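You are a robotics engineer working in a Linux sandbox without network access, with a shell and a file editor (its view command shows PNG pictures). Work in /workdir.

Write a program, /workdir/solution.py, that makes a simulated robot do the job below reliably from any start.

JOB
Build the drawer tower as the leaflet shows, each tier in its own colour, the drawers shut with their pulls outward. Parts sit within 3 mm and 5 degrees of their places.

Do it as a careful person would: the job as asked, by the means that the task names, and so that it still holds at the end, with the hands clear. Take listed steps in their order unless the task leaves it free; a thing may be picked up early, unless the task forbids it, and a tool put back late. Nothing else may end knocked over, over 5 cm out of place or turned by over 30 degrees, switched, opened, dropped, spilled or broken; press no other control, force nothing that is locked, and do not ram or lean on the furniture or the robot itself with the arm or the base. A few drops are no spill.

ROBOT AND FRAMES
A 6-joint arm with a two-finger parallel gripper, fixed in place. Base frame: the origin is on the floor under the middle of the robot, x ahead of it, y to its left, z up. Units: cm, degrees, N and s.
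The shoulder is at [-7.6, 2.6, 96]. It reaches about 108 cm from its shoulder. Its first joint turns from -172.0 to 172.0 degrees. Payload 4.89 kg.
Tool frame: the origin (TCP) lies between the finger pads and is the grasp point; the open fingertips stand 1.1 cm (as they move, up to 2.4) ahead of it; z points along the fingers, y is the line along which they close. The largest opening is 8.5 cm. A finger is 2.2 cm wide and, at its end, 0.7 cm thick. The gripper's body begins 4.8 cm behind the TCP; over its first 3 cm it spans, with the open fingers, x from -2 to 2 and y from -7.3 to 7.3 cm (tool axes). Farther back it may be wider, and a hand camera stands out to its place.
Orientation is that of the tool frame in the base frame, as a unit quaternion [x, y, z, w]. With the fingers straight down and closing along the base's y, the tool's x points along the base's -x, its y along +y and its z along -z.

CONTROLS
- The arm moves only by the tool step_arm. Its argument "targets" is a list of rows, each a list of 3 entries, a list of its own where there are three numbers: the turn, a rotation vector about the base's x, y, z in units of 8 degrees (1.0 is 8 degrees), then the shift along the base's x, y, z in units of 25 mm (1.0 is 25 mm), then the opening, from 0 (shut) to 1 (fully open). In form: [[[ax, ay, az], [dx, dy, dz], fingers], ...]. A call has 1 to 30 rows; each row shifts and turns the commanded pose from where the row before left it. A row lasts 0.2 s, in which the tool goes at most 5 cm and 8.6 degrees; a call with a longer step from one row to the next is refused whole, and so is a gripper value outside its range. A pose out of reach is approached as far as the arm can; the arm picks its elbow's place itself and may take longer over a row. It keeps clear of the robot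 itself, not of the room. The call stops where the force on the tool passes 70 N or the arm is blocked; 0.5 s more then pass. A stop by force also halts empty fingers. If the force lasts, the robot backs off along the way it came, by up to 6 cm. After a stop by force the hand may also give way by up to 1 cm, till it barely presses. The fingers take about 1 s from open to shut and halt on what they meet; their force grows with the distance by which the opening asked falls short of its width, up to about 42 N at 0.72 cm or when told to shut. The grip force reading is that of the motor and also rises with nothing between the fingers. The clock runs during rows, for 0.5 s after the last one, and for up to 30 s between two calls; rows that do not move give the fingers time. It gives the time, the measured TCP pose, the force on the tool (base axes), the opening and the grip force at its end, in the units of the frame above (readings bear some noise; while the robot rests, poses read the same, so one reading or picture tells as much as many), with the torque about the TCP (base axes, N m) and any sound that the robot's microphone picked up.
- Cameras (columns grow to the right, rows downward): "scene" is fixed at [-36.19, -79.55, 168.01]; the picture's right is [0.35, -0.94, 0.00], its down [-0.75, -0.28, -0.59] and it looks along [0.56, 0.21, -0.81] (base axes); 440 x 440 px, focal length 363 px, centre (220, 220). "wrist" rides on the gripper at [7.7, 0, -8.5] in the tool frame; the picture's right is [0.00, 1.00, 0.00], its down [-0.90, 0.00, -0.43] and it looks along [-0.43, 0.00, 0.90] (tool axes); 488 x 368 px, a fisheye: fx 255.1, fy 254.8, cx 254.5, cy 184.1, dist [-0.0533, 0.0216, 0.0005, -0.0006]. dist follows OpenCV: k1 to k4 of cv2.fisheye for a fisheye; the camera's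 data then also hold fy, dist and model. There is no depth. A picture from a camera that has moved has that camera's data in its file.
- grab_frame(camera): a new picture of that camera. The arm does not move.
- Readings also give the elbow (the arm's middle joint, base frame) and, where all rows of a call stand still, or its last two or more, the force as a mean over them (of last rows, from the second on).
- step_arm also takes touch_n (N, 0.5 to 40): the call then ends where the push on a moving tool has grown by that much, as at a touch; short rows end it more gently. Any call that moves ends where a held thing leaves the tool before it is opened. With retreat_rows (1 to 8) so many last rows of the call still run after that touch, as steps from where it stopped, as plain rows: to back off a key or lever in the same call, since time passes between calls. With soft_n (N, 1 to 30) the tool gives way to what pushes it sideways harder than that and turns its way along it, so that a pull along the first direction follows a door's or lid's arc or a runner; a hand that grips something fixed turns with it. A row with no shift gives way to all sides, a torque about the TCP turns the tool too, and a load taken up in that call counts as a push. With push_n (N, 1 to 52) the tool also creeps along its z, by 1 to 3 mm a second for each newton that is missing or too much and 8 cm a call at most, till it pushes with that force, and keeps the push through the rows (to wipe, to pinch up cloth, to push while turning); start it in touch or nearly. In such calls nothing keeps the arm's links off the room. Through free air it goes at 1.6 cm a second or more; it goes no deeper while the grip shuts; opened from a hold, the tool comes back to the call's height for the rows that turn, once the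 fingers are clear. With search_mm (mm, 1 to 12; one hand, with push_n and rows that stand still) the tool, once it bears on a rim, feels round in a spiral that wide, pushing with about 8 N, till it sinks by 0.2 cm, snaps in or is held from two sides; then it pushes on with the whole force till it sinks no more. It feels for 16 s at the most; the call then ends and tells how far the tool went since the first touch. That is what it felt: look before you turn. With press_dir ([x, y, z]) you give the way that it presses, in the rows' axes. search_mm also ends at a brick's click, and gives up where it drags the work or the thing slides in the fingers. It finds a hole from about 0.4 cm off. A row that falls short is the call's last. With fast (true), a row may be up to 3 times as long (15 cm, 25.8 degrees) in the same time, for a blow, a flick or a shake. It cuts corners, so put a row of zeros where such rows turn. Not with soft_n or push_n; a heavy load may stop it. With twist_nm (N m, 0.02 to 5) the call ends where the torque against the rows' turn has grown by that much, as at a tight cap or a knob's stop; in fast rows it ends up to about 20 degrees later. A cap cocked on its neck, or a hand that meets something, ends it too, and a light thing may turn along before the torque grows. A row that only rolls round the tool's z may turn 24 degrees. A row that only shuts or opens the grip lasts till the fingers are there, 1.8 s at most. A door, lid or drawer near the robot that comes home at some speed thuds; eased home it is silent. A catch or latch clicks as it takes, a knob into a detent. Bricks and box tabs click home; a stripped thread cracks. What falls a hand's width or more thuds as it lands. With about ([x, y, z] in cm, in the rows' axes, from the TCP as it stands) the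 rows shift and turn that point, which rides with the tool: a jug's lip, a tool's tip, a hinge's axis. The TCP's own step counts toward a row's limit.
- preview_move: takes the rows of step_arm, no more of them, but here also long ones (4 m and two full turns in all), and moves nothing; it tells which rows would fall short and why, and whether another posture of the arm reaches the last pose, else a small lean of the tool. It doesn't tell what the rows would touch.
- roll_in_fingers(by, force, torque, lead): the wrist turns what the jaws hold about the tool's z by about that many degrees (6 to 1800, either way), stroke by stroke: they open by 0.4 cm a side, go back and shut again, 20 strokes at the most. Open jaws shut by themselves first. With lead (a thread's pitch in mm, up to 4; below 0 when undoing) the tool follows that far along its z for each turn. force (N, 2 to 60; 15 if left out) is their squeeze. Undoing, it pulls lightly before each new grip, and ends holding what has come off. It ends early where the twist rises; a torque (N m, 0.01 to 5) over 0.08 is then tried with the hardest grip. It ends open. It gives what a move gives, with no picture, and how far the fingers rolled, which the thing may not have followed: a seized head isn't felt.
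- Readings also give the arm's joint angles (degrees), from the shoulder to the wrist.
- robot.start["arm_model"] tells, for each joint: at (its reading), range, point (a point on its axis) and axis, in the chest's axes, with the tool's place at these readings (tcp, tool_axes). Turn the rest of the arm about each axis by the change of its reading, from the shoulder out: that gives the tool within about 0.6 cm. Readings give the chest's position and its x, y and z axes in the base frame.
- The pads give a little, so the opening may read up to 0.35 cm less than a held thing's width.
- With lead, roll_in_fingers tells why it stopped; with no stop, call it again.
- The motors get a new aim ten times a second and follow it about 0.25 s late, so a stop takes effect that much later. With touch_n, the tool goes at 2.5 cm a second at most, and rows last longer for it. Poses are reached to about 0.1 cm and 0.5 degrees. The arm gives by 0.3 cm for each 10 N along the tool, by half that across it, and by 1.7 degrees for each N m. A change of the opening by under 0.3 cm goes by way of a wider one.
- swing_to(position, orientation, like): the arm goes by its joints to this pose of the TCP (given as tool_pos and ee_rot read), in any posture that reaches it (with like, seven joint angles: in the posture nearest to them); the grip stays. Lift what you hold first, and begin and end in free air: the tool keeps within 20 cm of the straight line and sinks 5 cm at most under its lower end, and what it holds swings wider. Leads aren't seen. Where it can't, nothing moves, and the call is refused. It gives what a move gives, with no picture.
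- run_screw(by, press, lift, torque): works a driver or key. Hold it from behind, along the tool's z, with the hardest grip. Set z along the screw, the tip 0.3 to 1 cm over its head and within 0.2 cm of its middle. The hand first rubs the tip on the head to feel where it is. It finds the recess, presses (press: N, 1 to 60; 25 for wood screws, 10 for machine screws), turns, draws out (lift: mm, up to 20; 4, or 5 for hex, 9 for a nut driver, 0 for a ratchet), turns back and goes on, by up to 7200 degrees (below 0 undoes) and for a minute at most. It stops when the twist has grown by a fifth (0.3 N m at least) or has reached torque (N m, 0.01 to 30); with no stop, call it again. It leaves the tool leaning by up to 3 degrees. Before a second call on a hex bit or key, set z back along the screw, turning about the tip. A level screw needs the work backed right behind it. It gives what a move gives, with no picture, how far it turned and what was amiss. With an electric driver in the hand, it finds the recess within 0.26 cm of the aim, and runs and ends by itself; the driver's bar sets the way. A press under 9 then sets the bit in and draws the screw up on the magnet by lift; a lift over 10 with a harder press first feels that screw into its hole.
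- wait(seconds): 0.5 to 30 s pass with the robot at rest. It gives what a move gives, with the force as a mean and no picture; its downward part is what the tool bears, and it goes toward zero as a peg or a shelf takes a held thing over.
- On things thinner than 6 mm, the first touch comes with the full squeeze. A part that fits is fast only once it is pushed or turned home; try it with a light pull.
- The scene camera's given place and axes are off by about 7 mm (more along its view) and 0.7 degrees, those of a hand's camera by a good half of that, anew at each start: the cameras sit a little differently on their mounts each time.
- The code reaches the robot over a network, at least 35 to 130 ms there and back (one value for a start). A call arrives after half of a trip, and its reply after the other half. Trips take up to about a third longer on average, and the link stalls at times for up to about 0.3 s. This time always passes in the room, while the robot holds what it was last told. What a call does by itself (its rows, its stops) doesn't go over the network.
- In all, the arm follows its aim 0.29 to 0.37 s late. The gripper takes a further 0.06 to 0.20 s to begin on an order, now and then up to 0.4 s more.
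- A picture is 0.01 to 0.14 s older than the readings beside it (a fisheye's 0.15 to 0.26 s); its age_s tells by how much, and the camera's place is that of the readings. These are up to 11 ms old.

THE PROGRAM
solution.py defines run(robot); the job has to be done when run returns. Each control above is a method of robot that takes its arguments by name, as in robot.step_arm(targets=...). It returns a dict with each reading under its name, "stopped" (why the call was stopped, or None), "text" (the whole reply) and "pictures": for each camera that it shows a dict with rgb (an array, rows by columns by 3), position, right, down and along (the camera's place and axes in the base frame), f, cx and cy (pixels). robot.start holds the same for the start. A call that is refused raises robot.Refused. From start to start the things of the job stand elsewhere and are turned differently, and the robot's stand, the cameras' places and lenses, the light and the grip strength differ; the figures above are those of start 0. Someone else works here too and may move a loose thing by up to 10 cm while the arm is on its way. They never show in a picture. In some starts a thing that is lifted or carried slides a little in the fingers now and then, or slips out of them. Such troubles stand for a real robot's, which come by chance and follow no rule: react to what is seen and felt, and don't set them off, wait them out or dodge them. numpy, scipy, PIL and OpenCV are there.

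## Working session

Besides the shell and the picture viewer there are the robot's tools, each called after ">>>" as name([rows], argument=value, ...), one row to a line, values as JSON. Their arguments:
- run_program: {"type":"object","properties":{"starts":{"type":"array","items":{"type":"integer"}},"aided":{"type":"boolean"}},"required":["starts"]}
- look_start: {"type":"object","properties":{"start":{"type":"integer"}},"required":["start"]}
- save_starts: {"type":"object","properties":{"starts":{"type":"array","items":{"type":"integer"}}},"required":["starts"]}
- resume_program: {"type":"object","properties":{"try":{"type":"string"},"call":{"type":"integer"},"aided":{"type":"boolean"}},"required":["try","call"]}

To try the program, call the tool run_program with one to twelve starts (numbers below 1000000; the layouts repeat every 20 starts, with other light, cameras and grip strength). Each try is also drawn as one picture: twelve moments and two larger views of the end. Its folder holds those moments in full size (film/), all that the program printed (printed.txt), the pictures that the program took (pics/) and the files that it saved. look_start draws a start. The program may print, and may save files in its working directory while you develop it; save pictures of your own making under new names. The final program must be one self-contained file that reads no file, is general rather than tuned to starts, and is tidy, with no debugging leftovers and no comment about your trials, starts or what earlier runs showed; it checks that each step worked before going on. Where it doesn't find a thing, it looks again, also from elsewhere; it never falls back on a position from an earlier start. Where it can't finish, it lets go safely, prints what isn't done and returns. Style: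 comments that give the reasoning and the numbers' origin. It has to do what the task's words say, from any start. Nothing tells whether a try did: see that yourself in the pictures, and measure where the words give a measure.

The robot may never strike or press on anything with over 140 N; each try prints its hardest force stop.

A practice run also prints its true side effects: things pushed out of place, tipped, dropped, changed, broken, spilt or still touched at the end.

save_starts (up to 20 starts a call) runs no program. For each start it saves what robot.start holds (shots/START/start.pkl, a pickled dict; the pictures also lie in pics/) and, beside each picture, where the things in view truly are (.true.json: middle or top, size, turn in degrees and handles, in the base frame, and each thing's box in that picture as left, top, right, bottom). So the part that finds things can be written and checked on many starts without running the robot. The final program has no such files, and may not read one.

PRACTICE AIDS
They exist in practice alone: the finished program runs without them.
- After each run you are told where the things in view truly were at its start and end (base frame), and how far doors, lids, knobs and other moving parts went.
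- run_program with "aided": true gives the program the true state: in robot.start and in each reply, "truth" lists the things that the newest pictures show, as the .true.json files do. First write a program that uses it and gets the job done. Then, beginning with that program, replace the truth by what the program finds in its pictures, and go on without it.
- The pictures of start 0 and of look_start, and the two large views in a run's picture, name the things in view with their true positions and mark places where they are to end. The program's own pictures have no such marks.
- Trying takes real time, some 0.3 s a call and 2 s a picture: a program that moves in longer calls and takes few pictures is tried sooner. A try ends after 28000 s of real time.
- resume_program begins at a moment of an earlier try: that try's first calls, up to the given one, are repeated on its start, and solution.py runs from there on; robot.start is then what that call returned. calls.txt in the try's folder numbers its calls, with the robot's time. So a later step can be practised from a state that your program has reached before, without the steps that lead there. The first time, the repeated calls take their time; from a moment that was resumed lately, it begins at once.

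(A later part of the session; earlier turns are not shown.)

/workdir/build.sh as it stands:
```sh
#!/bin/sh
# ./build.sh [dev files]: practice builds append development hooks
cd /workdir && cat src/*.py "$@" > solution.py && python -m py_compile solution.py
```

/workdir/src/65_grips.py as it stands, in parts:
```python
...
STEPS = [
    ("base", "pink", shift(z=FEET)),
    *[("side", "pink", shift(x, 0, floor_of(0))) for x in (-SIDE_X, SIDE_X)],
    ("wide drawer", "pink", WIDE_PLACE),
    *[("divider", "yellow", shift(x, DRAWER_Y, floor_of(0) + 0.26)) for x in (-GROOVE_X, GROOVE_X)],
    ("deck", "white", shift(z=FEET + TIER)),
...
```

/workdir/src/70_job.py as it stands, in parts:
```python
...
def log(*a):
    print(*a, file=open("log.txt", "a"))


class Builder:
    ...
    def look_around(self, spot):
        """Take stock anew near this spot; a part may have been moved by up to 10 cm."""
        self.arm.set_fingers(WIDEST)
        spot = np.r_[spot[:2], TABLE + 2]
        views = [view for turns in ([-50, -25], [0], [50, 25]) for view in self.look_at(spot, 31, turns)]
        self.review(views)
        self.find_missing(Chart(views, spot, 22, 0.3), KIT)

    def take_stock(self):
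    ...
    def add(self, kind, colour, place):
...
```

```bash
cd /workdir; cat src/40_vision.py src/50_finding.py
```

```text
# ---------------------------------------------------------------------------
# Measuring: the models' edges are fitted to the edges in the hand camera's pictures.
# ---------------------------------------------------------------------------

class View:
    """One picture. `mount` is shared by all views of a camera: its error on its mount."""

    def __init__(self, picture, mount, tool=None, gap=WIDEST):
        self.lens, self.tool, self.mount = picture, tool, mount
        self.given = shift(*picture["position"])
        self.given[:3, :3] = Rotation.from_matrix(
            np.column_stack([picture["right"], picture["down"], picture["along"]])).as_matrix()
        rgb = picture["rgb"].astype(np.float32)
        self.image = cv2.GaussianBlur(rgb * (0.8 / np.percentile(rgb.max(2), 90)), (0, 0), 0.6)
        self.hand = np.vstack([finger_boxes(gap), PALM]) + [[[-0.12], [0.12]]]
        self.nudge = np.eye(4)      # this picture's own small error of pose

    @property
    def camera(self):
        return self.given @ self.mount @ self.nudge

    def pixels(self, local):
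        """Pinhole or fisheye projection of points in the camera's frame."""
        lens = self.lens
        if "dist" not in lens:
            return local[:, :2] / local[:, 2:].clip(1e-6) * lens["f"] + [lens["cx"], lens["cy"]]
        off = np.hypot(local[:, 0], local[:, 1]) + 1e-9
        angle = np.arctan2(off, local[:, 2])
        scale = angle * np.polyval([*lens["dist"][::-1], 1], angle ** 2) / off
        return local[:, :2] * scale[:, None] * [lens["f"], lens["fy"]] + [lens["cx"], lens["cy"]]

    def uncovered(self):
        """1 for the pixels that the hand leaves free."""
        free = np.ones(self.image.shape[:2], np.float32)
        if self.tool is not None:
            for low, high in self.hand:
                corners = carry(inverse(self.given) @ self.tool, list(itertools.product(*zip(low, high))))
                if corners[:, 2].min() > 1:
                    cv2.fillConvexPoly(free, cv2.convexHull(self.pixels(corners).astype(np.int32)), 0)
            free[-45:] = 0      # the palm, too near for its corners to give its outline
        return cv2.erode(free, np.ones((15, 15)))

    def project(self, points):
        """Pixels of base-frame points, and which lie in the picture, clear of its black rim."""
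        local = carry(inverse(self.camera), points)
        uv = self.pixels(local)
        inside = ((uv > 5) & (uv < np.array(self.image.shape[1::-1]) - 6)).all(1)
        return uv, inside & (local[:, 2] > 0.6 * np.linalg.norm(local, axis=1))

    def visible(self, points, parts):
        """Which points are in the picture and hidden by neither the hand nor one of the parts."""
        seen, eye = self.project(points)[1], self.camera[:3, 3]
        solids = [] if self.tool is None else [(self.tool, self.hand)]
        if seen.any():
            middle = points[seen].mean(0)
            spread, ray = np.linalg.norm(points[seen] - middle, axis=1).max(), middle - eye
            for part in parts:
                share = np.clip((part.middle - eye) @ ray / (ray @ ray), 0, 1)
                if length(eye + share * ray - part.middle) < spread + part.shape.radius:
                    solids.append((part.pose, part.shape.boxes))
        for pose, boxes in solids:
            back = inverse(pose)
            seen[seen] = ~ray_blocked(carry(back, eye), carry(back, points[seen]), boxes)
        return seen

    def colours(self, uv):
        uv = uv.astype(np.float32)
        return cv2.remap(self.image, uv[..., 0], uv[..., 1], cv2.INTER_CUBIC, borderMode=cv2.BORDER_REPLICATE)


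class Edges:
    """The edge points of some parts that one view should show."""

    CLEAR = 0.07    # a change of colour per pixel from which on an edge counts in full

    def __init__(self, view, parts, others):
        self.view, self.parts, self.picked = view, parts, []
        for part in parts:
            shape = part.shape
            # Farther than 20 cm, every second point will do.
            every = 1 if length(part.middle - view.camera[:3, 3]) < 20 else 2
            index = np.arange(0, len(shape.points), every)
            points = carry(part.pose, shape.points[index] + 0.012 * shape.outward[index])
            keep = view.visible(points, [*parts, *others])
            if part.kind == "divider":      # the holder hides its lower half
                keep &= points[:, 2] > TABLE + 2.6
            self.picked.append(index[keep])
        self.count = sum(map(len, self.picked))
        if self.count:
            self.place()
            self._weigh()

    def gather(self, value):
        return np.concatenate([value(part)[index] for part, index in zip(self.parts, self.picked)])

    def place(self):
        """Where the points fall now, and how many pixels they move across their edge per cm."""
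        self.points = self.gather(lambda p: carry(p.pose, p.shape.points))
        along = self.gather(lambda p: p.shape.along @ p.pose[:3, :3].T)
        camera = self.view.camera
        local = carry(inverse(camera), self.points)
        self.uv = self.view.pixels(local)
        slope = np.stack([self.view.pixels(local + 1e-3 * camera[a, :3]) - self.uv for a in range(3)], 2) * 1e3
        tangent = np.einsum("nij,nj->ni", slope, along)
        self.stretch = np.linalg.norm(tangent, axis=1) + 1e-9
        self.tangent = tangent / self.stretch[:, None]
        self.normal = self.tangent[:, ::-1] * [-1, 1]
        self.gain = np.einsum("ni,nij->nj", self.normal, slope)

    def _weigh(self):
        """Inner edges are faint, edges seen end-on say little, and close pairs blur into one."""
        self.weight = np.where(self.gather(lambda p: p.shape.outer), 1, 0.3)
        self.weight *= np.minimum(1, self.stretch / np.linalg.norm(self.gain, axis=1).clip(1e-6) * 1.3)
        line = self.gather(lambda p: p.shape.line + 1e5 * self.parts.index(p))
        a, b = cKDTree(self.uv).query_pairs(4.5, output_type="ndarray").T
        close = ((line[a] != line[b]) & (np.abs((self.tangent[a] * self.tangent[b]).sum(1)) > 0.85)
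                 & (np.abs(((self.uv[a] - self.uv[b]) * self.normal[a]).sum(1)) < 2.4))
        self.crowded = np.isin(np.arange(self.count), np.r_[a[close], b[close]])
        self.best = self.weight * np.where(self.crowded, 0.15, 1) / 0.4 ** 2     # a good point is within 0.4 px

    def jacobian(self, frame):
        """Pixels across the edge per cm and degree of a twist in `frame`."""
        R = frame[:3, :3]
        return np.c_[self.gain @ R, np.radians(np.cross(self.points - frame[:3, 3], self.gain) @ R)]

    def profiles(self, reach):
        """The change of colour across each edge point, every half pixel up to `reach` pixels away."""
        steps = np.arange(-2 * reach - 2, 2 * reach + 3) / 2
        lines = self.uv[:, None] + self.normal[:, None] * steps[:, None]
        colour = sum(self.view.colours(lines + side * self.tangent[:, None]) for side in (-1.2, 0, 1.2)) / 3
        return np.linalg.norm(colour[:, 2:] - colour[:, :-2], axis=2)

    def match(self, reach):
        """For each point: the way to the likeliest edge in the picture, and how clear that is (0 to 1)."""
        change = self.profiles(reach + 1)
        steps = np.arange(1, change.shape[1] - 1) / 2 - reach - 1
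        inner = change[:, 1:-1]
        score = ((inner >= change[:, :-2]) & (inner > change[:, 2:])) * np.sqrt(inner) * np.exp(-(steps / reach) ** 2 * 1.4)
        best, rows = score.argmax(1), np.arange(self.count)
        before, peak, after = (change[rows, best + i] for i in range(3))
        way = steps[best] + 0.25 * (before - after) / np.minimum(before - 2 * peak + after, -1e-9)
        return way, np.minimum(1, peak / self.CLEAR) * (score.max(1) > 0)

    def residuals(self, reach):
        """Ways to the edges with their least-squares weights."""
        way, clear = self.match(reach)
        robust = np.clip(1 - (way / (0.8 * reach)) ** 2, 0, 1) ** 2
        return way, self.best * clear ** 2 * robust


def edges_of(parts, views, others):
    return [edges for edges in (Edges(view, parts, others) for view in views) if edges.count >= 8]


def move(parts, frame, six):
    """Move the parts as one by a twist in `frame`; returns the frame moved along."""
    moved = frame @ twist(six)
    for part in parts:
        part.pose = moved @ inverse(frame) @ part.pose
    return moved


def scan(parts, views, others, frame, spans):
    """Try all twists on a grid within `spans` and take the one that puts most points on edges.

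    Thin walls have edges a few pixels apart, between which a plain fit would get caught.
    """
    found = edges_of(parts, views, others)
    if not found:
        return frame
    slopes = np.vstack([edges.jacobian(frame) for edges in found])
    reach = int(min(45, np.percentile(np.abs(slopes) @ spans, 80))) + 2
    change = np.vstack([edges.profiles(reach) for edges in found])
    weight = np.concatenate([edges.weight * np.where(edges.crowded, 0.5, 1) for edges in found])
    gain = change / (change + Edges.CLEAR) * weight[:, None]
    every = len(gain) // 500 + 1
    gain, slopes = np.pad(gain[::every], ((0, 0), (1, 1))), slopes[::every]
    # One step of the grid moves the points by about 1.2 px, or more if the grid would be too large.
    steps = spans * np.sqrt((slopes ** 2).mean(0)) / 1.2
    while np.prod(2 * np.ceil(steps) + 1) > 20000:
        steps *= 0.9
    grid = np.stack(np.meshgrid(*[np.linspace(-s, s, 2 * int(np.ceil(n)) + 1) for s, n in zip(spans, steps)]), -1)
    grid = grid.reshape(-1, 6).astype(np.float32)
    scores = np.zeros(len(grid))
    for row, slope in zip(gain, slopes.astype(np.float32)):
        scores += row[np.clip((2 * (grid @ slope + reach) + 1.5).astype(int), 0, len(row) - 1)]
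    scores *= 1 - 0.03 * (np.abs(grid) / np.maximum(spans, 1e-6)).max(1)    # in doubt, stay near
    return move(parts, frame, grid[scores.argmax()].astype(float))


def fit(parts, views, others, frame, sigmas, spans=None, reaches=(4, 3, 2, 2)):
    """Move the parts as one onto their edges. `sigmas` tell how far each twist in `frame` may be off."""
    prior, stiffness = frame, 1 / np.array(sigmas, float) ** 2
    if spans is not None:
        frame = scan(parts, views, others, frame, np.array(spans, float))
    found = edges_of(parts, views, others)
    for reach in reaches:
        # Points share their errors in runs along an edge, so they count a fifth each.
        normal, right = np.diag(stiffness), -stiffness * untwist(inverse(prior) @ frame)
        for edges in found:
            edges.place()
            slopes, (way, weight) = edges.jacobian(frame), edges.residuals(reach)
            normal += 0.2 * slopes.T @ (slopes * weight[:, None])
            right += 0.2 * slopes.T @ (weight * way)
        frame = move(parts, frame, np.linalg.solve(normal, right))
    return np.sqrt(np.diag(np.linalg.inv(normal)))


def support(parts, views, others):
    """The share of the parts' edges that the pictures show within a pixel of where they should be."""
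    hit = total = 0
    for edges in edges_of(parts, views, others):
        way, clear = edges.match(2)
        near = np.abs(way) < np.where(edges.crowded, 1.5, 1.0)
        weight = edges.weight * edges.gather(lambda p: p.shape.rarity)
        hit += (weight * near * np.clip(2.5 * clear - 0.35, 0, 1)).sum()
        total += weight.sum()
    return hit / (total + 0.5)


def colour_masks(rgb):
    """Which of the kit's colours each pixel has; wide enough for any of the cameras' casts."""
    r, g, b = np.moveaxis(np.asarray(rgb, np.float32) + 0.02, -1, 0)
    most, least = np.maximum(np.maximum(r, g), b), np.minimum(np.minimum(r, g), b)
    return {"pink": (r > 1.3 * g) & (b > 1.05 * g) & (r > b),
            "blue": (b > 1.4 * r) & (g > 1.1 * r) & (b > g),
            "yellow": (g > 1.6 * b) & (r > 0.95 * g) & (r < 1.45 * g),
            "white": (most < 1.35 * least) & (most > 0.2),
            "bright": (most < 1.35 * least) * np.clip((most - 0.45) / 0.15, 0, 1)}


def colour_share(part, views, others):
    """The share of the part's visible surface that has its colour."""
    spots, hits = carry(part.pose, part.shape.spots), [False]
    if part.kind == "divider":
        spots = spots[spots[:, 2] > TABLE + 2.6]
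    for view in views:
        seen = spots[view.visible(spots, [part, *others])]
        if len(seen):
            hits += list(colour_masks(view.colours(view.project(seen)[0][None]))[part.colour][0])
    return np.mean(hits)


def resting_frame(part):
    """The base's axes at the part's middle."""
    return shift(*part.middle)


def calibrate(parts, views, reaches, height_sigma):
    """Fit the camera's mounting error together with the resting parts' places, over many views."""
    mount, size = views[0].mount, 6 + 6 * (len(parts) + len(views))
    # The mount is off by some 4 mm and 0.4 degrees, a reading by 0.3 mm and 0.06 degrees.
    stiffness = 1 / np.r_[[0.5] * 3, [0.6] * 3, [5, 5, height_sigma, 1e-3, 1e-3, 20] * len(parts),
                          ([0.03] * 3 + [0.06] * 3) * len(views)] ** 2
    for reach in reaches:
        now = np.r_[untwist(mount), np.zeros(6 * len(parts)), *[untwist(view.nudge) for view in views]]
        normal, right = np.diag(stiffness), -stiffness * now
        for i, part in enumerate(parts):
            for edges in edges_of([part], views, [p for p in parts if p is not part]):
                way, weight = edges.residuals(reach)
                if weight.sum() < 0.2 * edges.best.sum():       # the part was moved before or since this view
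                    continue
                of_camera = -edges.jacobian(edges.view.camera)
                slopes = np.c_[of_camera, edges.jacobian(resting_frame(part)), of_camera]
                index = (6 * np.array([0, 1 + i, 1 + len(parts) + views.index(edges.view)])[:, None] + range(6)).ravel()
                normal[np.ix_(index, index)] += 0.2 * slopes.T @ (slopes * weight[:, None])
                right[index] += 0.2 * slopes.T @ (weight * way)
        step = np.linalg.solve(normal, right).reshape(size // 6, 6)
        mount[:] = mount @ twist(step[0])
        for part, six in zip(parts, step[1:]):
            move([part], resting_frame(part), six)
        for view, six in zip(views, step[1 + len(parts):]):
            view.nudge = view.nudge @ twist(six)


# ---------------------------------------------------------------------------
# Finding: pictures are laid flat onto level planes, where templates are slid over them.
# ---------------------------------------------------------------------------

class Chart:
    """Maps of colours and of edges, for any height, averaged over the views."""

    DIRECTIONS = 12

    def __init__(self, views, spots, margin, cell, hiders=()):
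        """It covers the spots and `margin` around them. What the `hiders` hide is left out."""
        self.views, self.cell, self.hiders, self.layers = views, cell, hiders, {}
        spots = np.atleast_2d(spots)[:, :2]
        axes = [np.arange(a - margin, b + margin, cell) for a, b in zip(spots.min(0), spots.max(0))]
        self.xy = np.stack(np.meshgrid(*axes, indexing="ij"), -1)
        self.free = [view.uncovered() for view in views]

    def layer(self, z):
        """Keys are the colours' names, the numbers of the edges' directions, and "seen"."""
        if z not in self.layers:
            size, sums = self.xy.shape[:2], collections.defaultdict(float)
            points = np.c_[self.xy.reshape(-1, 2), np.full(np.prod(size), z)]
            for view, free in zip(self.views, self.free):
                uv, inside = view.project(points)
                for part in self.hiders:
                    back, outline = inverse(part.pose), np.array([[part.shape.low - 0.4, part.shape.high + 0.4]])
                    inside &= ~ray_blocked(carry(back, view.camera[:3, 3]), carry(back, points), outline)
                uv = uv.reshape(*size, 2).astype(np.float32)
                seen = inside.reshape(size) * cv2.remap(free, uv, None, cv2.INTER_NEAREST)
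                # A view counts less the farther off and the more aslant it is.
                rays = points - view.camera[:3, 3]
                weight = (seen * (30 * rays[:, 2] / (rays ** 2).sum(1)).reshape(size) ** 4).astype(np.float32)
                if weight.any():
                    sums["seen"] += weight
                    for key, value in self.features(view.colours(uv)):
                        sums[key] += weight * value
            total = sums.pop("seen", np.zeros(size, np.float32))
            self.layers[z] = collections.defaultdict(lambda: 0 * total, seen=total)
            self.layers[z].update({key: value / (total + 1e-6) for key, value in sums.items()})
        return self.layers[z]

    def features(self, flat):
        for colour, mask in colour_masks(flat).items():
            yield colour, cv2.blur(mask.astype(np.float32), (3, 3))
        gx, gy = (cv2.Sobel(flat, -1, *order, scale=1 / 8) for order in ((0, 1), (1, 0)))
        cosine, sine = (cv2.GaussianBlur(part.sum(2), (0, 0), 0.8) for part in (gx * gx - gy * gy, 2 * gx * gy))
        for i in range(self.DIRECTIONS):
            angle = 2 * np.pi * i / self.DIRECTIONS
            across = np.maximum(0, -float(np.cos(angle)) * cosine - float(np.sin(angle)) * sine)
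            strength = across / (across + 0.02 ** 2)
            # Only edges within some 20 degrees of this direction count.
            yield i, strength * (across / (np.hypot(cosine, sine) + 1e-9)) ** 2

    def places(self, template, yaws, count):
        """The best places (score, pose) for a template of rows (x, y, z, colour or direction, weight)."""
        xy = np.array([row[:2] for row in template])
        margin = int(np.linalg.norm(xy, axis=1).max() / self.cell) + 2
        padded, size, peaks = {}, self.xy.shape[:2], []
        for yaw in yaws:
            score = np.zeros(size, np.float32)
            offsets = np.round(xy @ turn(z=yaw)[:2, :2].T / self.cell).astype(int) + margin
            for (i, j), (_, _, z, feature, weight) in zip(offsets, template):
                if not isinstance(feature, str):
                    feature = round((feature + yaw) * self.DIRECTIONS / 180) % self.DIRECTIONS
                key = round(z), feature, weight
                if key not in padded:
                    padded[key] = np.pad(np.float32(weight) * self.layer(round(z))[feature], margin)
                score += padded[key][i:i + size[0], j:j + size[1]]
            cells = np.argwhere((score == cv2.dilate(score, np.ones((7, 7)))) & (score > 0.6 * score.max()))
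            peaks += [(score[i, j], *self.xy[i, j], yaw) for i, j in cells]
        best = []
        for score, x, y, yaw in sorted(peaks, reverse=True):
            if all(np.hypot(x - b[1], y - b[2]) > 1.6 or abs(wrap(yaw - b[3])) > 25 for b in best):
                best.append((score, x, y, yaw))
                if len(best) == count:
                    break
        return [(score, shift(x, y) @ turn(z=yaw)) for score, x, y, yaw in best]


# The leaflet is an A3 sheet that leans back by 30 degrees. These are its coloured pictures and
# some blank spots, in cm to the right of and up from the middle of its lower edge.
LEAFLET_MARKS = {
    "blue": [(10, 4.5), (14.5, 3), (9, 7), (-4, 6), (-16, 4.7), (-8, 14), (8, 13.5), (16, 13.5), (0, 13.3)],
    "pink": [(14.2, 6.2), (-4, 2.3), (-2.8, 7.7), (-13, 8.5), (-16, 1.8), (-16, 11), (-8, 11), (0, 11), (8, 11),
             (16, 11), (-16, 21), (-8, 20.3), (0, 20.5), (8, 20), (16.5, 19.8)],
    "white": [(3, 5), (-9.5, 5), (18.5, 4), (12, 28.5), (-12, 2), (4, 12), (-4, 13), (12, 12), (-4, 19), (4, 19)]}


def find_leaflet(views, hub):
    """The leaflet, or None unless at least half of its marks are seen."""
    template = [(a, b * 0.5, TABLE + b * 0.866, colour, 1 / 34)
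                for colour, marks in LEAFLET_MARKS.items() for a, b in marks]
    chart = Chart(views, hub, 130, 0.8)
    share, pose = chart.places(template, range(-180, 180, 3), 1)[0]
    return Part("leaflet", "white", shift(z=TABLE) @ pose @ turn(x=-30)) if share > 0.5 else None


def resting(kind, attitude):
    """The pose of a part in this attitude, with its middle over the origin, between table and tray."""
    shape = SHAPES[kind]
    middle, lowest = carry(attitude, shape.middle), carry(attitude, shape.corners)[:, 2].min()
    return shift(-middle[0], -middle[1], TABLE + TRAY / 2 - lowest) @ attitude


def template_of(part):
    """The level edges and the coloured spots that the part shows from above."""
    shape, rows = part.shape, []
    eye = carry(inverse(part.pose), part.middle + [0, 0, 200])
    points, along = carry(part.pose, shape.points), shape.along @ part.pose[:3, :3].T
    keep = (shape.outer & (np.abs(along[:, 2]) < 0.1) & (shape.outward @ part.pose[2, :3] > 0)
            & ~ray_blocked(eye, shape.points + 0.02 * shape.outward, shape.boxes))
    for point, way in zip(points[keep], along[keep]):
        if all(length(point - row[:3]) > 0.9 for row in rows):
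            rows.append((*point, np.degrees(np.arctan2(way[1], way[0]))))
    spots = carry(part.pose, shape.spots[~ray_blocked(eye, shape.spots, shape.boxes)])
    colour = part.colour
    if colour == "white":       # in shade it is as grey as the trays, so only faces in full light count
        spots, colour = spots[box_distance(carry(inverse(part.pose), spots - [0, 0, 0.04]), shape.boxes) < 0], "bright"
    spots = spots[spots[:, 2] > TABLE + 0.45]
    spots = spots[::len(spots) // 24 + 1]
    # The few edges across a long part tell more than the many along it.
    counts = collections.Counter(round(row[3]) % 180 for row in rows)
    weights = np.array([counts[round(row[3]) % 180] ** -0.6 for row in rows])
    return ([(*row, 0.6 * weight / weights.sum()) for row, weight in zip(rows, weights)]
            + [(*spot, colour, 0.4 / len(spots)) for spot in spots])


def overlap(a, b):
    """How deep two parts would reach into each other's outlines."""
    return -min((box_distance(carry(inverse(q.pose) @ p.pose, p.shape.balls[:, :3]),
                              np.array([[q.shape.low, q.shape.high]])) - p.shape.balls[:, 3]).min()
                for p, q in ((a, b), (b, a)))


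def shown(part, view, others=()):
    """The share of the part that the view should show."""
    return view.visible(carry(part.pose, part.shape.balls[::3, :3]), others).mean()


def nearest_views(part, views, count):
    """The views that show most of the part, and largest."""
    return sorted(views, key=lambda view: shown(part, view) / length(part.middle - view.camera[:3, 3]))[-count:]


def underside(part):
    """Height of the surface on which the part stands."""
    return carry(part.pose, part.shape.corners)[:, 2].min() - (FEET if part.kind == "base" else 0)


BORNE_OUT = 0.62    # parts in their true places score 0.75 to 0.98


def judge(part, views, others):
    """How well the pictures bear out the part in its place, from 0 to 1."""
    return support([part], views, others) * min(1, colour_share(part, views, others) / 0.7)


def face_about(part, views, others):
    """Only a pull or a low wall tells front from back, so try both ways. Returns the better one's score."""
    score = judge(part, views, others)
    if part.kind not in ALIKE:
        twin = part.at(part.pose @ turn(z=180))
        if judge(twin, views, others) > score:
            part.pose = twin.pose
            return judge(part, views, others)
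    return score


def likely_places(kind, colour, chart, attitudes=(np.eye(4),)):
    """Poses at which the chart looks like such a part, best first."""
    guesses, turns = [], 360 // len(ALIKE.get(kind, [0]))
    for attitude in attitudes:
        model = Part(kind, colour, resting(kind, attitude))
        yaws = range(0, 360 if tilt_of(attitude) else turns, 5)
        guesses += [(score, pose @ model.pose) for score, pose in chart.places(template_of(model), yaws, 40)]
    return [pose for _, pose in sorted(guesses, key=lambda guess: -guess[0])]


def confirm(kind, colour, count, poses, views, others):
    """Fit the first few guesses that lie clear of the `others`; returns up to `count` true parts."""
    guesses = (Part(kind, colour, pose) for pose in poses)
    guesses = (part for part in guesses if all(overlap(part, other) < 0.6 for other in others))
    scored, found = [], []
    for part in itertools.islice(guesses, 3 + 3 * count):
        near = nearest_views(part, views, 4)
        fit([part], near, others, resting_frame(part), (1, 1, 0.3, 1e-3, 1e-3, 6), (0.6, 0.6, 0.3, 0, 0, 4), (3, 2, 2))
        scored.append((face_about(part, near, others), part))
    for score, part in sorted(scored, key=lambda pair: -pair[0]):
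        if score > BORNE_OUT and len(found) < count and all(overlap(part, other) < 0.3 for other in found):
            found.append(part)
    return found


def bare_spots(views, around, reach, things, vacated):
    """A test for points: do they lie on bare table, or where one of the `vacated` parts stands or stood?"""
    chart = Chart(views, around, reach, 0.5, things)
    layer = chart.layer(TABLE)
    bare = (layer["bright"] > 0.85) & (np.max([layer[i] for i in range(chart.DIRECTIONS)], 0) < 0.5)
    for part in vacated:
        beyond = 1.5 if underside(part) < TABLE + TRAY / 2 else 0.5     # its shadow, but not a tray's rim
        cells = carry(inverse(part.pose), np.dstack([chart.xy, np.full(bare.shape, part.middle[2])]).reshape(-1, 3))
        bare |= box_distance(cells, np.array([[part.shape.low, part.shape.high]])).reshape(bare.shape) < beyond
    bare = np.pad(cv2.morphologyEx(bare.astype(np.uint8), cv2.MORPH_CLOSE, np.ones((3, 3)))[1:-1, 1:-1], 1)
    inside = cv2.distanceTransform(bare, cv2.DIST_L2, 5) * chart.cell

    def depth(points):
        index = np.round((points[..., :2] - chart.xy[0, 0]) / chart.cell).astype(int).clip(0, np.array(bare.shape) - 1)
        return inside[index[..., 0], index[..., 1]]
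    return depth
```

```bash
cd /workdir; cat src/65_grips.py; sed -n 1,240p src/70_job.py
```

```text
# ---------------------------------------------------------------------------
# Where the parts belong, and where they can be held.
# ---------------------------------------------------------------------------

def floor_of(tier):
    """Height above the table of the surface on which tier 0, 1, 2 or the top's load (3) stands."""
    return FEET + tier * TIER + PLATE


DRAWER_Y = -0.12    # shut, as the leaflet's view from above shows it: 1 mm short of the back wall
SMALL_X = 3.1       # midway between the deck's middle rib and a side

WIDE_PLACE = shift(0, DRAWER_Y, floor_of(0))

# The leaflet's steps 1 to 11: kind, colour and place in the tower's frame.
STEPS = [
    ("base", "pink", shift(z=FEET)),
    *[("side", "pink", shift(x, 0, floor_of(0))) for x in (-SIDE_X, SIDE_X)],
    ("wide drawer", "pink", WIDE_PLACE),
    *[("divider", "yellow", shift(x, DRAWER_Y, floor_of(0) + 0.26)) for x in (-GROOVE_X, GROOVE_X)],
    ("deck", "white", shift(z=FEET + TIER)),
    *[("side", "white", shift(x, 0, floor_of(1))) for x in (-SIDE_X, SIDE_X)],
    ("deck", "blue", shift(z=FEET + 2 * TIER)),
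    *[("side", "blue", shift(x, 0, floor_of(2))) for x in (-SIDE_X, SIDE_X)],
    ("top", "blue", shift(z=FEET + 3 * TIER)),
    *[("small drawer", colour, shift(x, DRAWER_Y, floor_of(tier)))
      for tier, colour in ((1, "white"), (2, "blue")) for x in (-SMALL_X, SMALL_X)],
    ("cup", "pink", shift(3.265, 2.09, floor_of(3))),
]

# For each kind: the lowest point that the fingertips may reach (x, y, z), the axis along which the
# fingers close, the width between them, and a cost for being off balance.
BACK_WALL = [(x, 4.815, 2.9, "y", 0.37, abs(x) / 2) for x in (0, -3, 3)]
HOLDS = {
    "base": BACK_WALL,
    "deck": BACK_WALL,
    "top": [(0.86, 1.25, 0.9, "x", 0.34, 0), (0.86, -1.85, 0.9, "x", 0.34, 0.3), (2.9, -0.29, 0.9, "y", 0.34, 0.8),
            (-1.3, 4.455, 0.9, "y", 0.31, 2), (-1.3, -4.455, 0.9, "y", 0.31, 2)],
    "side": [(0, 0, 2.3, "x", 0.87, 0)],
    "divider": [(0, 0, 2.3, "x", 0.25, 0)],
    "wide drawer": [(0, -4.54, 2.87, "y", 0.22, 0), (-3.9, -4.54, 2.0, "y", 0.22, 2), (3.9, -4.54, 2.0, "y", 0.22, 2),
                    (0, 4.54, 2.0, "y", 0.22, 0), (-5.84, 0, 2.0, "x", 0.22, 1), (5.84, 0, 2.0, "x", 0.22, 1)],
    "small drawer": [(0, y, 1.3, "x", 5.73, abs(y) / 6) for y in (0, -3.2, 3.2)]
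                    + [(0, 4.54, 2.0, "y", 0.22, 2), (0, -4.54, 2.87, "y", 0.22, 2.5),
                       (-2.755, 0, 2.0, "x", 0.22, 1.5), (2.755, 0, 2.0, "x", 0.22, 1.5)],
    "cup": [(0, 0, 3.2, axis, 4.06, 0) for axis in "xy"],
}

PEEP = 5.0      # gap through which the camera sees a part between the fingers
LET_GO = 1.0    # how much wider than a part the fingers open to leave it
# How far a part must rise to be out of its rack, and how far it sinks into its place in the tower.
LIFT = {"side": 6.5, "divider": 4.5, "base": 3, "deck": 3, "top": 3, "wide drawer": 3, "small drawer": 3, "cup": 3}
LEAD_IN = {"side": 0.68, "divider": 3.87, "deck": 0.68, "top": 0.68, "wide drawer": 4.6, "cup": 1.62}


class Grip:
    """The tool's pose in a part's frame, with the fingers' gap when holding and when passing it."""

    def __init__(self, hold, heading, lean):
        x, y, z, _, self.width, cost = hold
        self.cost = cost + abs(lean) / 10
        self.open = min(WIDEST, self.width + 1.6)
        corner = 1.1 * abs(np.sin(np.radians(lean)))       # a leaning fingertip's corner dips
        # The tips move ahead as they close, so the shut fingers decide.
        self.tool = shift(x, y, z + corner) @ pointing(heading, lean) @ shift(z=-tip_ahead(self.width))


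def grips_of(part):
    """All grips, best first. The hand leans only about the line along which the fingers close."""
    return sorted((Grip(hold, (90 if hold[3] == "x" else 0) + side, lean)
                   for hold in HOLDS[part.kind] for side in (0, 180) for lean in range(-50, 51, 10)),
                  key=lambda grip: grip.cost)
# ---------------------------------------------------------------------------
# The job.
# ---------------------------------------------------------------------------

def log(*a):
    print(*a, file=open("log.txt", "a"))


class Builder:
    def __init__(self, robot):
        self.robot, self.arm = robot, Arm(robot)
        self.kinematics, self.paths = self.arm.kinematics, Paths(self.arm.kinematics)
        self.leaflet, self.loose, self.built = None, [], []
        self.held = self.in_hand = None
        self.views, self.vacated = [], []

    # --- Getting about ---

    def things(self, *but):
        return [part for part in [self.leaflet, *self.loose, *self.built] if part not in but]

    @property
    def tower(self):
        return self.built[0].pose @ shift(z=-FEET)

    def load(self):
        return None if self.held is None else carry_balls(self.in_hand, self.held.shape.balls)

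    def way_to(self, goal):
        return self.paths.legs(self.arm.pose, self.arm.joints, goal, self.arm.gap, self.things(), self.load())

    def go(self, goal, legs=None):
        arm = self.arm
        legs = legs or self.way_to(goal)
        if legs is None:
            raise Trouble("there is no clear way for the arm")
        if length(between(arm.aim, arm.pose)[:3]) > 0.6:
            arm.aim = arm.pose
        # Down among the parts, one may stand where it is not known, so the last stretch is felt for.
        guarded = len(legs) > 1 and self.paths.lowest(goal, arm.gap, self.load()) < self.paths.CRUISE
        if not (arm.along(legs[:-1]) and arm.line(goal, 0.5, rest=1, touch_n=8) if guarded else arm.along(legs, rest=2)):
            raise Trouble(f"the arm stopped on its way ({arm.stopped})")

    def look(self):
        self.views.append(self.arm.look())
        if self.held is not None:
            self.held.pose = self.arm.pose @ self.in_hand
        return self.views[-1]

    def look_at(self, spot, distance, turns, lean=0):
        """A picture of the spot, from the first of these headings (from straight out) that can be had."""
        bearing = self.kinematics.polar(spot)[1]
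        for more, heading in itertools.product((0, 15, 30), turns):
            # The picture is clear of the fingers round a ray that is 11 degrees off the tool's z.
            camera = shift(*spot) @ pointing(bearing + heading, lean + more) @ turn(y=-11) @ shift(z=-distance)
            goal = camera @ turn(y=11) @ shift(-7.7, 0, 8.5)
            if self.paths.room(goal, self.arm.gap, self.things(), self.load()) > 1.5:
                legs = self.way_to(goal)
                if legs:
                    self.go(goal, legs)
                    return [self.look()]
        return []

    # --- Taking stock ---

    def sweep(self, rings):
        """Pictures along arcs round the hub; the kit is laid out to both sides of the leaflet."""
        middle, views = self.kinematics.polar(self.leaflet.middle)[1], []
        for radius, height, lean, bearings in rings:
            for bearing in bearings:
                for less in (0, 4, 8, 12):      # the first joint may not get that far
                    goal = shift(*self.kinematics.spot(radius, middle + bearing + less, height))
                    goal = goal @ pointing(middle + bearing, lean)
                    legs = self.way_to(goal) if self.paths.room(goal, WIDEST, self.things()) > 2 else None
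                    if legs:
                        self.go(goal, legs)
                        views.append(self.look())
                        break
        return views

    def whole_chart(self, views, cell):
        middle = self.kinematics.polar(self.leaflet.middle)[1]
        return Chart(views, [self.kinematics.spot(r, middle + b, 0) for r in (35, 110) for b in range(-55, 50, 5)], 2, cell)

    def missing(self, kind, colour, count):
        return count - sum((part.kind, part.colour) == (kind, colour) for part in self.things())

    def find_missing(self, chart, kit):
        for kind, colour, count in kit:
            # Sides hide each other and look like a tray's rim, so try the rack's next slots first.
            for source in ("rack", "rack", "chart", "rack"):
                if not self.missing(kind, colour, count):
                    break
                if source == "chart":
                    poses = likely_places(kind, colour, chart)
                else:
                    poses = [part.pose @ shift(x) for part in self.loose for x in (-RACK_PITCH, RACK_PITCH)
                             if part.kind == kind == "side"]
                self.loose += confirm(kind, colour, self.missing(kind, colour, count), poses, chart.views, self.things())

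    def calibrate_camera(self, views):
        """Seeing the same parts from all sides shows how the camera really sits on the hand."""
        calibrate(self.loose, views, (6, 5, 4, 3, 2), 2)
        target = min(self.loose, key=lambda part: abs(self.kinematics.polar(part.middle)[0] - 60))
        close = [view for distance, heading, lean in ((22, 0, 15), (27, -110, 0), (20, -60, -10), (20, 60, -10), (27, 110, 0))
                 for view in self.look_at(target.middle, distance, [heading, 0.7 * heading], lean)]
        calibrate(self.loose, views + close, (5, 4, 3, 2), 2)
        # The camera's place along its view is tied down by the known heights: the lowest part is on the table.
        lowest = min(map(underside, self.loose))
        for part in self.loose:
            level = TABLE + (TRAY if underside(part) > lowest + TRAY / 2 else 0)
            part.pose = shift(z=level - underside(part)) @ part.pose
        calibrate(self.loose, views + close, (5, 4, 3, 2, 2), 1e-3)
        log("mount", untwist(self.arm.mount), lowest)
        return close

    def review(self, views):
        """Forget the loose parts that these fresh views should show but do not; returns them."""
        gone = []
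        for part in self.loose:
            showing = [view for view in views if shown(part, view, self.things(part)) > 0.6
                       and length(part.middle - view.camera[:3, 3]) < 40]
            if showing and not self.refit(part, showing[-2:]):
                gone.append(part)
        self.loose = [part for part in self.loose if part not in gone]
        return gone

    def look_around(self, spot):
        """Take stock anew near this spot; a part may have been moved by up to 10 cm."""
        self.arm.set_fingers(WIDEST)
        spot = np.r_[spot[:2], TABLE + 2]
        views = [view for turns in ([-50, -25], [0], [50, 25]) for view in self.look_at(spot, 31, turns)]
        self.review(views)
        self.find_missing(Chart(views, spot, 22, 0.3), KIT)

    def take_stock(self):
        self.leaflet = find_leaflet([View(self.robot.start["pictures"]["scene"], np.eye(4))], self.kinematics.hub)
        if self.leaflet is None:
            raise Trouble("the leaflet was not found")
        self.arm.unfold(self.kinematics.polar(self.leaflet.middle)[1])
        views = self.sweep([(52, 103, 0, (30, 8, -14, -36)), (74, 97, 12, (-36, -14, 8, 30))])
        self.find_missing(self.whole_chart(views, 0.5), KIT[:5])
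        for part in self.review(self.calibrate_camera(views)):
            self.look_around(part.middle)
        self.find_missing(self.whole_chart(self.views, 0.35), KIT)
        self.survey, self.surveyed = self.views[:], [part.at(part.pose) for part in self.things()]
        log("missing", [k for k in KIT if self.missing(*k)])

    # --- Choosing grips and places ---

    def free_line(self, pose, way, gap, things, margin=0.15):
        """Is there room for the hand at the pose and on the straight way from it?"""
        return all(self.paths.room(shift(*way * share) @ pose, gap, things, enough=margin) >= margin
                   for share in np.linspace(0, 1, int(length(way) / 1.2) + 2))

    def hover_over(self, part, grip):
        """The pose from which the part is looked at last: the fingertips are 3.5 cm above it."""
        grasp = part.pose @ grip.tool
        top = carry(part.pose, part.shape.corners)[:, 2].max()
        return shift(z=top + 3.5 - carry(grasp, [0, 0, tip_ahead(grip.width)])[2]) @ grasp

    def can_take(self, part, grip, things):
        grasp = part.pose @ grip.tool
        if self.kinematics.joints(grasp) is None:
            return False
        hover = self.hover_over(part, grip)
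        return (self.paths.room(hover, max(grip.open, PEEP), things) > 1.0
                and self.free_line(grasp, hover[:3, 3] - grasp[:3, 3], grip.open, things, margin=0.3)
                and self.paths.room(grasp, grip.open, [part]) > 0.1)

    def can_lower(self, part, grip, goal, things):
        return self.free_line(goal @ grip.tool, np.array([0, 0, 6.0]), grip.width + LET_GO, things)

    def left_out(self, grip, goal, things):
        """How far a drawer must still stand out when the hand lets go; None if it would tip out then."""
        for out in (2.8, 3.3, 3.8):
            if self.free_line(goal @ shift(y=-out) @ grip.tool, -8 * goal[:3, 1], grip.width + LET_GO, things, 0.3):
                return out
        return None

    def can_build(self, part, grip, goal, things):
        if part.kind == "small drawer":     # held across its front end, with the camera looking at the tower
            return (grip.width > 5 and grip.tool[1, 0] < 0 and grip.tool[1, 3] < -2
                    and self.left_out(grip, goal, things) is not None)
        return self.can_lower(part, grip, goal, things)

    def plan(self, parts, goal, can_put, but=()):
        """The best of the parts with a grip that serves both to take it and to put it at the goal."""
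        options = [(grip.cost + self.kinematics.polar(part.middle)[0] / 100, part, grip)
                   for part in parts for grip in grips_of(part)]
        for _, part, grip in sorted(options, key=lambda option: option[0]):
            things = self.things(part, *but)
            ways = [way for way in (goal @ turn(z=yaw) for yaw in ALIKE.get(part.kind, [0]))
                    if self.kinematics.joints(way @ grip.tool) is not None and can_put(part, grip, way, things)]
            if ways and self.can_take(part, grip, things):
                # The wrist nearest to its middle has the camera on the robot's side.
                return part, grip, min(ways, key=lambda way: abs(self.kinematics.joints(way @ grip.tool)[5]))
        return None

    def open_places(self, part, cost_of):
        """Poses in which the part would stand on a bare surface, clear of everything, cheapest first."""
        others, middle = self.things(part), self.kinematics.polar(self.leaflet.middle)[1]
        depth = bare_spots(self.survey, self.kinematics.spot(65, middle, 0), 50, self.surveyed, [*self.vacated, part])
        low, high = part.shape.low, part.shape.high
        outline = np.array([(x, y, 0) for x in np.linspace(low[0], high[0], 8) for y in np.linspace(low[1], high[1], 6)])
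        places = []
        for radius, bearing, askew in itertools.product(range(48, 86, 2), np.arange(-42, 42, 1.5) + middle, range(-45, 46, 15)):
            pose = shift(*self.kinematics.spot(radius, bearing, TABLE)) @ turn(z=bearing - 90 + askew)
            margin = depth(carry(pose, outline)).min()
            if margin > 0.4:
                places.append((cost_of(pose) + abs(radius - 63) / 4 + abs(askew) / 12 - min(margin, 3) * 1.5, pose))
        for cost, pose in sorted(places, key=lambda pair: pair[0]):
            balls = carry_balls(pose, part.shape.balls)
            if clearance(balls, others) > 1.5 and clearance(balls, [self.leaflet], 10) >= 10:
                log("place", len(places), round(cost, 1), np.round(self.kinematics.polar(pose[:3, 3])), round(yaw_of(pose)))
                yield shift(z=TABLE - underside(part.at(pose))) @ pose

    # --- Measuring ---

    def refit(self, part, views):
        """Measure a resting part anew. False if it is no longer there."""
        trial, others = part.at(part.pose), self.things(part)
        fit([trial], views, others, resting_frame(trial), (0.5, 0.5, 0.15, 1e-3, 1e-3, 3), (0.6, 0.6, 0, 0, 0, 3))
        score = face_about(trial, views, others)
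        log("  refit", part, round(score, 2), between(part.pose, trial.pose))
        if score > BORNE_OUT:
            part.pose = trial.pose
        return score > BORNE_OUT

    def measure_held(self, view):
        """Between the pads a part can slide in their plane and pivot, and little else.

        The fingers hide much of it, so the place known from before is given up only for a clear change.
        """
        frame = self.arm.pose @ shift(z=tip_ahead(self.grip.width) - 1)
        same, slid = (self.held.at(self.arm.pose @ self.in_hand) for _ in range(2))
        fit([same], [view], self.things(), frame, (0.02, 0.08, 0.01, 0.4, 0.1, 0.4), reaches=(3, 2, 2))
        fit([slid], [view], self.things(), frame, (0.5, 0.08, 0.5, 1, 5, 1), (0.8, 0, 0.8, 0, 8, 0))
        scores = [judge(part, [view], self.things()) for part in (same, slid)]
        change = untwist(inverse(frame) @ slid.pose @ inverse(same.pose) @ frame)
```

```bash
cd /workdir; sed -n 240,470p src/70_job.py; cat dev/hook.py dev/e10.py dev/lib.py
```

```text
        change = untwist(inverse(frame) @ slid.pose @ inverse(same.pose) @ frame)
        moved = (np.abs(change) > (0.12, 0.12, 0.25, 1.5, 1.5, 1.5)).any() and scores[1] > scores[0]
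        self.held.pose = (slid if moved else same).pose
        self.in_hand = inverse(self.arm.pose) @ self.held.pose
        log("  in hand", view.id, np.round(scores, 2), "MOVED" if moved else "", change, untwist(self.in_hand @ self.grip.tool))
        if scores[moved] < 0.5:
            raise Trouble(f"the {self.held} is not seen in the fingers")

    def measure_built(self, parts, riders, views, span):
        """Fit built parts as one; the riders are moved along with them."""
        before = parts[0].pose
        others = self.things(*parts) + ([self.held] if self.held else [])
        sigmas = fit(parts, views, others, before, (0.3, 0.3, 0.03, 1e-3, 1e-3, 2), (span, span, 0, 0, 0, 5 * span))
        for part in riders:
            if part not in parts:
                part.pose = parts[0].pose @ inverse(before) @ part.pose
        score = support(parts, views, others)
        log("  built", parts[0], round(score, 2), untwist(inverse(before) @ parts[0].pose), "+-", sigmas[[0, 1, 5]])
        if score < 0.5:
            raise Trouble(f"the {parts[0]} is not seen where it was built")

    def measure_tower(self, views, span=0.3):
        """The topmost plate and its sides count: each joint below them has a little play."""
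        frame = [part for part in self.built if part.kind in ("base", "deck", "top", "side")]
        last = max(i for i, part in enumerate(frame) if part.kind != "side")
        self.measure_built(frame[last:] if frame[last].kind != "top" else frame[last - 3:], self.built, views, span)

    def datum(self, kind, views=None):
        """The tower's frame as the parts show it on which this kind is seated."""
        if views:
            self.measure_tower(views)
        if kind != "divider":
            return self.tower
        inside = [part for part in self.built if part.kind in ("wide drawer", "divider")]
        if views:
            self.measure_built(inside, [], views, 0.15)
        return inside[0].pose @ inverse(WIDE_PLACE)

    # --- Handling ---

    def pick(self, part, grip):
        arm = self.arm
        arm.set_fingers(max(grip.open, PEEP))
        self.go(self.hover_over(part, grip))
        if not self.refit(part, [self.look()]):
            raise Trouble(f"the {part} is no longer where it was")
        arm.set_fingers(grip.open)
        above = shift(z=-2.5) @ self.hover_over(part, grip)
        arm.line(above, rest=1)
        arm.settle(above, within=0.1)
        way = between(arm.pose, part.pose @ grip.tool)[2]
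        if not arm.line(shift(z=way) @ arm.aim, stride=0.5, rest=1, touch_n=5):
            arm.line(shift(z=5) @ arm.aim)
            raise Trouble(f"the fingers met something on their way down to the {part}")
        # The fingers centre the part and square it to themselves; in their own plane it stays as it was.
        off = untwist(inverse(arm.pose) @ part.pose @ grip.tool)
        self.in_hand = twist(off * (1, 0, 1, 0, 1, 0)) @ inverse(grip.tool)
        arm.set_fingers(0)
        arm.follow([], 2)
        log("  gripped", arm.gap, arm.reply["finger_force"], arm.force, off)
        self.loose.remove(part)
        self.vacated.append(part.at(part.pose))
        self.held, self.grip = part, grip
        arm.line(shift(z=LIFT[part.kind]) @ arm.aim, stride=1.0, rest=2)
        log("  lifted", arm.gap, arm.force, arm.stopped, arm.heard)
        self.measure_held(self.look())

    def release(self):
        arm, part = self.arm, self.held
        part.pose = arm.pose @ self.in_hand
        arm.set_fingers(self.grip.width + LET_GO)
        arm.follow([], 1)
        self.held = None
        return part

    def rise_from(self, part):
        """Straight up out of the part, to where it can be seen between the fingers."""
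        arm = self.arm
        arm.line(shift(z=between(arm.pose, self.hover_over(part, self.grip))[2] + 1) @ arm.aim, stride=1.0)
        arm.set_fingers(WIDEST if self.paths.room(arm.pose, WIDEST, self.things()) > 0.8 else arm.opening)
        arm.follow([], 1)
        return self.look()

    def lower(self, depth, force):
        """Down by up to this much, till the push has grown by `force`; then ease off again."""
        arm = self.arm
        touched = not arm.line(shift(z=-depth) @ arm.aim, stride=0.2 if depth < 2.5 else 0.35, touch_n=force)
        log("  lowered", (arm.stopped or "")[:40], arm.force, arm.heard)
        return touched

    def set_down(self, goal):
        """Put the held part on the table or a tray, by feel."""
        self.go(shift(z=TRAY + 0.7) @ goal @ inverse(self.in_hand))
        self.lower(TRAY + 1.2, 2.5)
        part = self.release()
        height = underside(part) - TABLE
        part.pose = shift(*part.pose[:2, 3], goal[2, 3] + (TRAY if height > TRAY / 2 else 0)) @ turn(z=yaw_of(part.pose))
        self.loose.append(part)
        if not self.refit(part, [self.rise_from(part)]):
            raise Trouble(f"the {part} does not stand where it was put")

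    def seat(self, place):
        """Lower the held part into its place in the tower."""
        arm, kind = self.arm, self.held.kind
        lead = LEAD_IN[kind]

        def tool_for(datum, height):
            return shift(z=height) @ datum @ place @ inverse(self.in_hand)

        self.go(tool_for(self.datum(kind), lead + 1.2))
        for aside in ((0, 0), (0, 0), (0.15, 0), (-0.15, 0), (0, 0.15), (0, -0.15)):
            view = self.look()
            self.measure_held(view)
            datum = self.datum(kind, [view])
            ready = tool_for(datum @ shift(*aside), lead + 0.3)
            arm.line(ready, stride=0.5, rest=1)
            arm.settle(ready)
            log("  settled", between(ready, arm.pose))
            self.lower(lead + 0.3 + 0.6, 6)
            error = untwist(inverse(datum @ place) @ arm.pose @ self.in_hand)
            log("  seat", error)
            if error[2] < 0.35:
                break
            arm.line(tool_for(datum, lead + 0.8), stride=0.5, rest=2)
        else:
            raise Trouble(f"the {self.held} does not go into its place")
        part = self.release()
        part.pose = datum @ place
        self.built.append(part)
        self.check_built(part, place, [self.rise_from(part)])

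    def check_built(self, part, place, views):
        datum = self.datum(part.kind, views)
        trial = part.at(datum @ place)
        fit([trial], views, self.things(part), trial.pose, (0.2, 0.2, 0.1, 1, 1, 2), (0.2, 0.2, 0, 0, 0, 1))
        error = untwist(inverse(datum @ place) @ trial.pose)
        log("  check", views[0].id, part, round(judge(trial, views, self.things(part)), 2), error)
        if "drawer" in part.kind:
            part.pose = datum @ place @ twist(error * (1, 1, 0, 0, 0, 1))

    def slide_in(self, place):
        """Put the held drawer most of the way into its opening, and let go."""
        arm, grip = self.arm, self.grip
        out = self.left_out(grip, self.tower @ place, self.things())

        def tool_for(way_out):      # 0.22 cm up is midway between floor and ceiling
            return self.tower @ place @ shift(0, -way_out, 0.22) @ inverse(self.in_hand)

        self.go(tool_for(11))
        view = self.look()
        self.measure_held(view)
        self.measure_tower([view])
        arm.line(tool_for(10), stride=0.5, rest=1)
        arm.settle(tool_for(10), upright=0.06)
        log("  settled", between(tool_for(10), arm.pose))
        way = self.tower[:3, 1]
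        for depth, stride in ((1.6, 0.15), (10 - out - 1.6, 0.4)):
            done = arm.line(shift(*way * depth) @ arm.aim, stride=stride, touch_n=2.5)
            log("  slid", done, untwist(inverse(self.tower @ place) @ arm.pose @ self.in_hand), arm.force)
            if not done:
                raise Trouble(f"the {self.held} caught on the tower")
        arm.line(shift(z=-0.15) @ arm.aim)
        part = self.release()
        part.pose = self.tower @ place @ shift(y=-out)
        self.built.append(part)
        arm.line(shift(*way * -4.5) @ arm.aim, stride=1.0)
        self.shut(part, place)

    def shut(self, drawer, place):
        """Push on the drawer's pull with the shut fingers until it is home."""
        arm = self.arm
        out = -untwist(inverse(self.tower @ place) @ drawer.pose)[1]
        # The front edge of the fingertips passes 0.4 cm under the pull, which ends 5.97 cm from the middle.
        home = self.tower @ place @ shift(0, -5.97 + 0.1, 1.88) @ pointing(90, 15) @ shift(1.1, 0, -tip_ahead(0))
        way = self.tower[:3, 1]
        start = shift(*way * -(out + 0.8)) @ home
        arm.line(shift(*way * -0.7) @ start, stride=1.5)
        arm.set_fingers(0)
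        arm.line(shift(*way * -0.5) @ home, stride=0.4, touch_n=3)
        log("  pushed", arm.stopped, untwist(inverse(home) @ arm.pose), arm.force)
        arm.line(shift(*way * 0.8) @ arm.aim, stride=0.08, touch_n=1.2)
        log("  pushed", (arm.stopped or "")[:30], between(home, arm.pose)[:3] @ way, arm.force, arm.heard)
        arm.line(shift(*way * -5) @ shift(z=1) @ arm.aim, stride=1.0)
        drawer.pose = self.tower @ place
        arm.set_fingers(WIDEST)
        arm.follow([], 1)
        self.check_built(drawer, place, [self.look()])

    # --- The steps ---

    def site_base(self, base):
        """Stand the base where it faces the robot, as far as may be from the parts that come last."""
        late = np.array([part.middle for part in self.loose if part.kind in ("small drawer", "cup")])

        def crowding(pose):
            return np.maximum(0, 24 - np.linalg.norm(late - pose[:3, 3], axis=1)).sum() / 4

        for site in itertools.islice(self.open_places(base, crowding), 40):
            plan = self.plan([base], site, self.can_lower)
            if plan:
                self.pick(*plan[:2])
                self.set_down(site)
                self.loose.remove(base)
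                self.built.append(base)
                return
        raise Trouble("there is no free place for the base")

    def restage(self, parts, goal):
        """No grip serves both ends, so first stand the part in the open, turned to suit."""
        for spot in itertools.islice(self.open_places(parts[0], lambda pose: -min(25, length(pose[:2, 3] - goal[:2, 3])) / 2), 60):
            if self.plan([parts[0].at(spot)], goal, self.can_build, but=parts[:1]):
                plan = self.plan(parts, spot, self.can_lower)
                if plan:
                    self.pick(*plan[:2])
                    return self.set_down(plan[2])
        raise Trouble(f"the {parts[0]} cannot be reached")

    def add(self, kind, colour, place):
        parts = [part for part in self.loose if (part.kind, part.colour) == (kind, colour)]
        if kind == "base":
            return self.site_base(parts[0])
        goal = self.datum(kind) @ place
        plan = self.plan(parts, goal, self.can_build)
        if plan is None:
            self.restage(parts, goal)
            plan = self.plan(parts, goal, self.can_build)
        part, grip, way = plan
        log("plan", part, round(grip.cost, 1), self.kinematics.joints(part.pose @ grip.tool), self.kinematics.joints(way @ grip.tool))
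        self.pick(part, grip)
        (self.slide_in if kind == "small drawer" else self.seat)(place @ inverse(goal) @ way)


import pickle, os, time as _time
np.set_printoptions(precision=2,suppress=True,linewidth=170)
_look=Builder.look; _n=[0]
def _l(self):
    v=_look(self); _n[0]+=1
    pickle.dump((v.lens,v.tool,self.arm.gap,self.arm.mount.copy(),[(p.kind,p.colour,p.pose) for p in self.things()+([self.held] if self.held else [])]),open('v%03d.pk'%_n[0],'wb')); v.id=_n[0]
    return v
Builder.look=_l
def run(robot):
    b=Builder(robot); arm=b.arm
    b.take_stock()
    try:
        for step in STEPS:
            log('STEP',step[:2],arm.reply['time']); b.add(*step)
    except Trouble as t:
        print('TROUBLE',t,arm.reply['text'])
    print('cpu',_time.process_time())
import os; os.environ['OMP_NUM_THREADS']='1'; os.environ['OPENBLAS_NUM_THREADS']='1'
import pickle,glob,json,time,sys
for _f in sorted(glob.glob('/workdir/src/*.py')): exec(compile(open(_f).read(),_f,'exec'))
np.set_printoptions(precision=2,suppress=True,linewidth=170)
def tp(r):
    T=shift(*r['tool_pos']); T[:3,:3]=Rotation.from_quat(r['ee_rot']).as_matrix(); return T
def loadv(f,mount=None):
    d=pickle.load(open(f,'rb'))
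    if isinstance(d,dict): v=View(d['pictures']['wrist'],np.eye(4) if mount is None else mount,tp(d))
    else: v=View(d[0],d[3] if mount is None else mount,d[1],d[2])
    v.name=f.split('/')[-1].split('.')[0]; return v
def ray(v,u,w):
    c=v.lens; K=np.array([[c['f'],0,c['cx']],[0,c['fy'],c['cy']],[0,0,1]])
    x=cv2.fisheye.undistortPoints(np.array([[[u,w]]],float),K,np.array(c['dist']))[0,0]; r=v.camera[:3,:3]@[x[0],x[1],1]; return v.camera[:3,3],r/length(r)
def tri(rs):
    A=sum(np.eye(3)-np.outer(r,r) for o,r in rs); b=sum((np.eye(3)-np.outer(r,r))@o for o,r in rs); return np.linalg.solve(A,b)
def overlay(v,parts,sc=2,others=(),hand=False):
    im=cv2.resize(v.lens['rgb'][...,::-1],None,fx=sc,fy=sc,interpolation=cv2.INTER_CUBIC)
    for p in parts:
        e=Edges(v,[p],[q for q in [*parts,*others] if q is not p])
        if e.count:
            way,w=e.residuals(2)
            for u,ww in zip(e.uv,w/e.weight.clip(.01)): cv2.circle(im,tuple(np.round(((u+.5)*sc-.5)*16).astype(int)),12,(0,255,0) if ww>.5 else (0,200,255),-1,cv2.LINE_AA,4)
    if hand:
        for lo,hi in v.hand-[[[-.12],[.12]]]:
            uv,ok=v.project(carry(v.tool,np.array(list(itertools.product(*zip(lo,hi))))))
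            cv2.polylines(im,[cv2.convexHull((uv*sc).astype(np.int32))],True,(0,0,255),1)
    cv2.putText(im,getattr(v,'name',''),(3,14),0,.5,(0,255,255),1)
    return im
def grid(ims,cols,out='/workdir/v/a.png'):
    ims=list(ims)
    while len(ims)%cols: ims.append(np.zeros_like(ims[0]))
    cv2.imwrite(out,np.vstack([np.hstack(ims[i:i+cols]) for i in range(0,len(ims),cols)]))
```

```bash
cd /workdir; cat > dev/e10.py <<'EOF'
def run(robot):
    b=Builder(robot); arm=b.arm
    b.take_stock()
    try:
        for step in STEPS:
            for attempt in range(3):
                log('STEP',step[:2],arm.reply['time'])
                try:
                    b.add(*step); break
                except Trouble as t:
                    log('TROUBLE',t,arm.reply['text'])
                    if b.held or attempt==2: raise
                    b.look_around(arm.pose[:3,3])
    except Trouble as t:
        print('TROUBLE',t,arm.reply['text'])
    print('cpu',_time.process_time())
EOF
./build.sh dev/hook.py dev/e10.py
```

```text
(no output)
```

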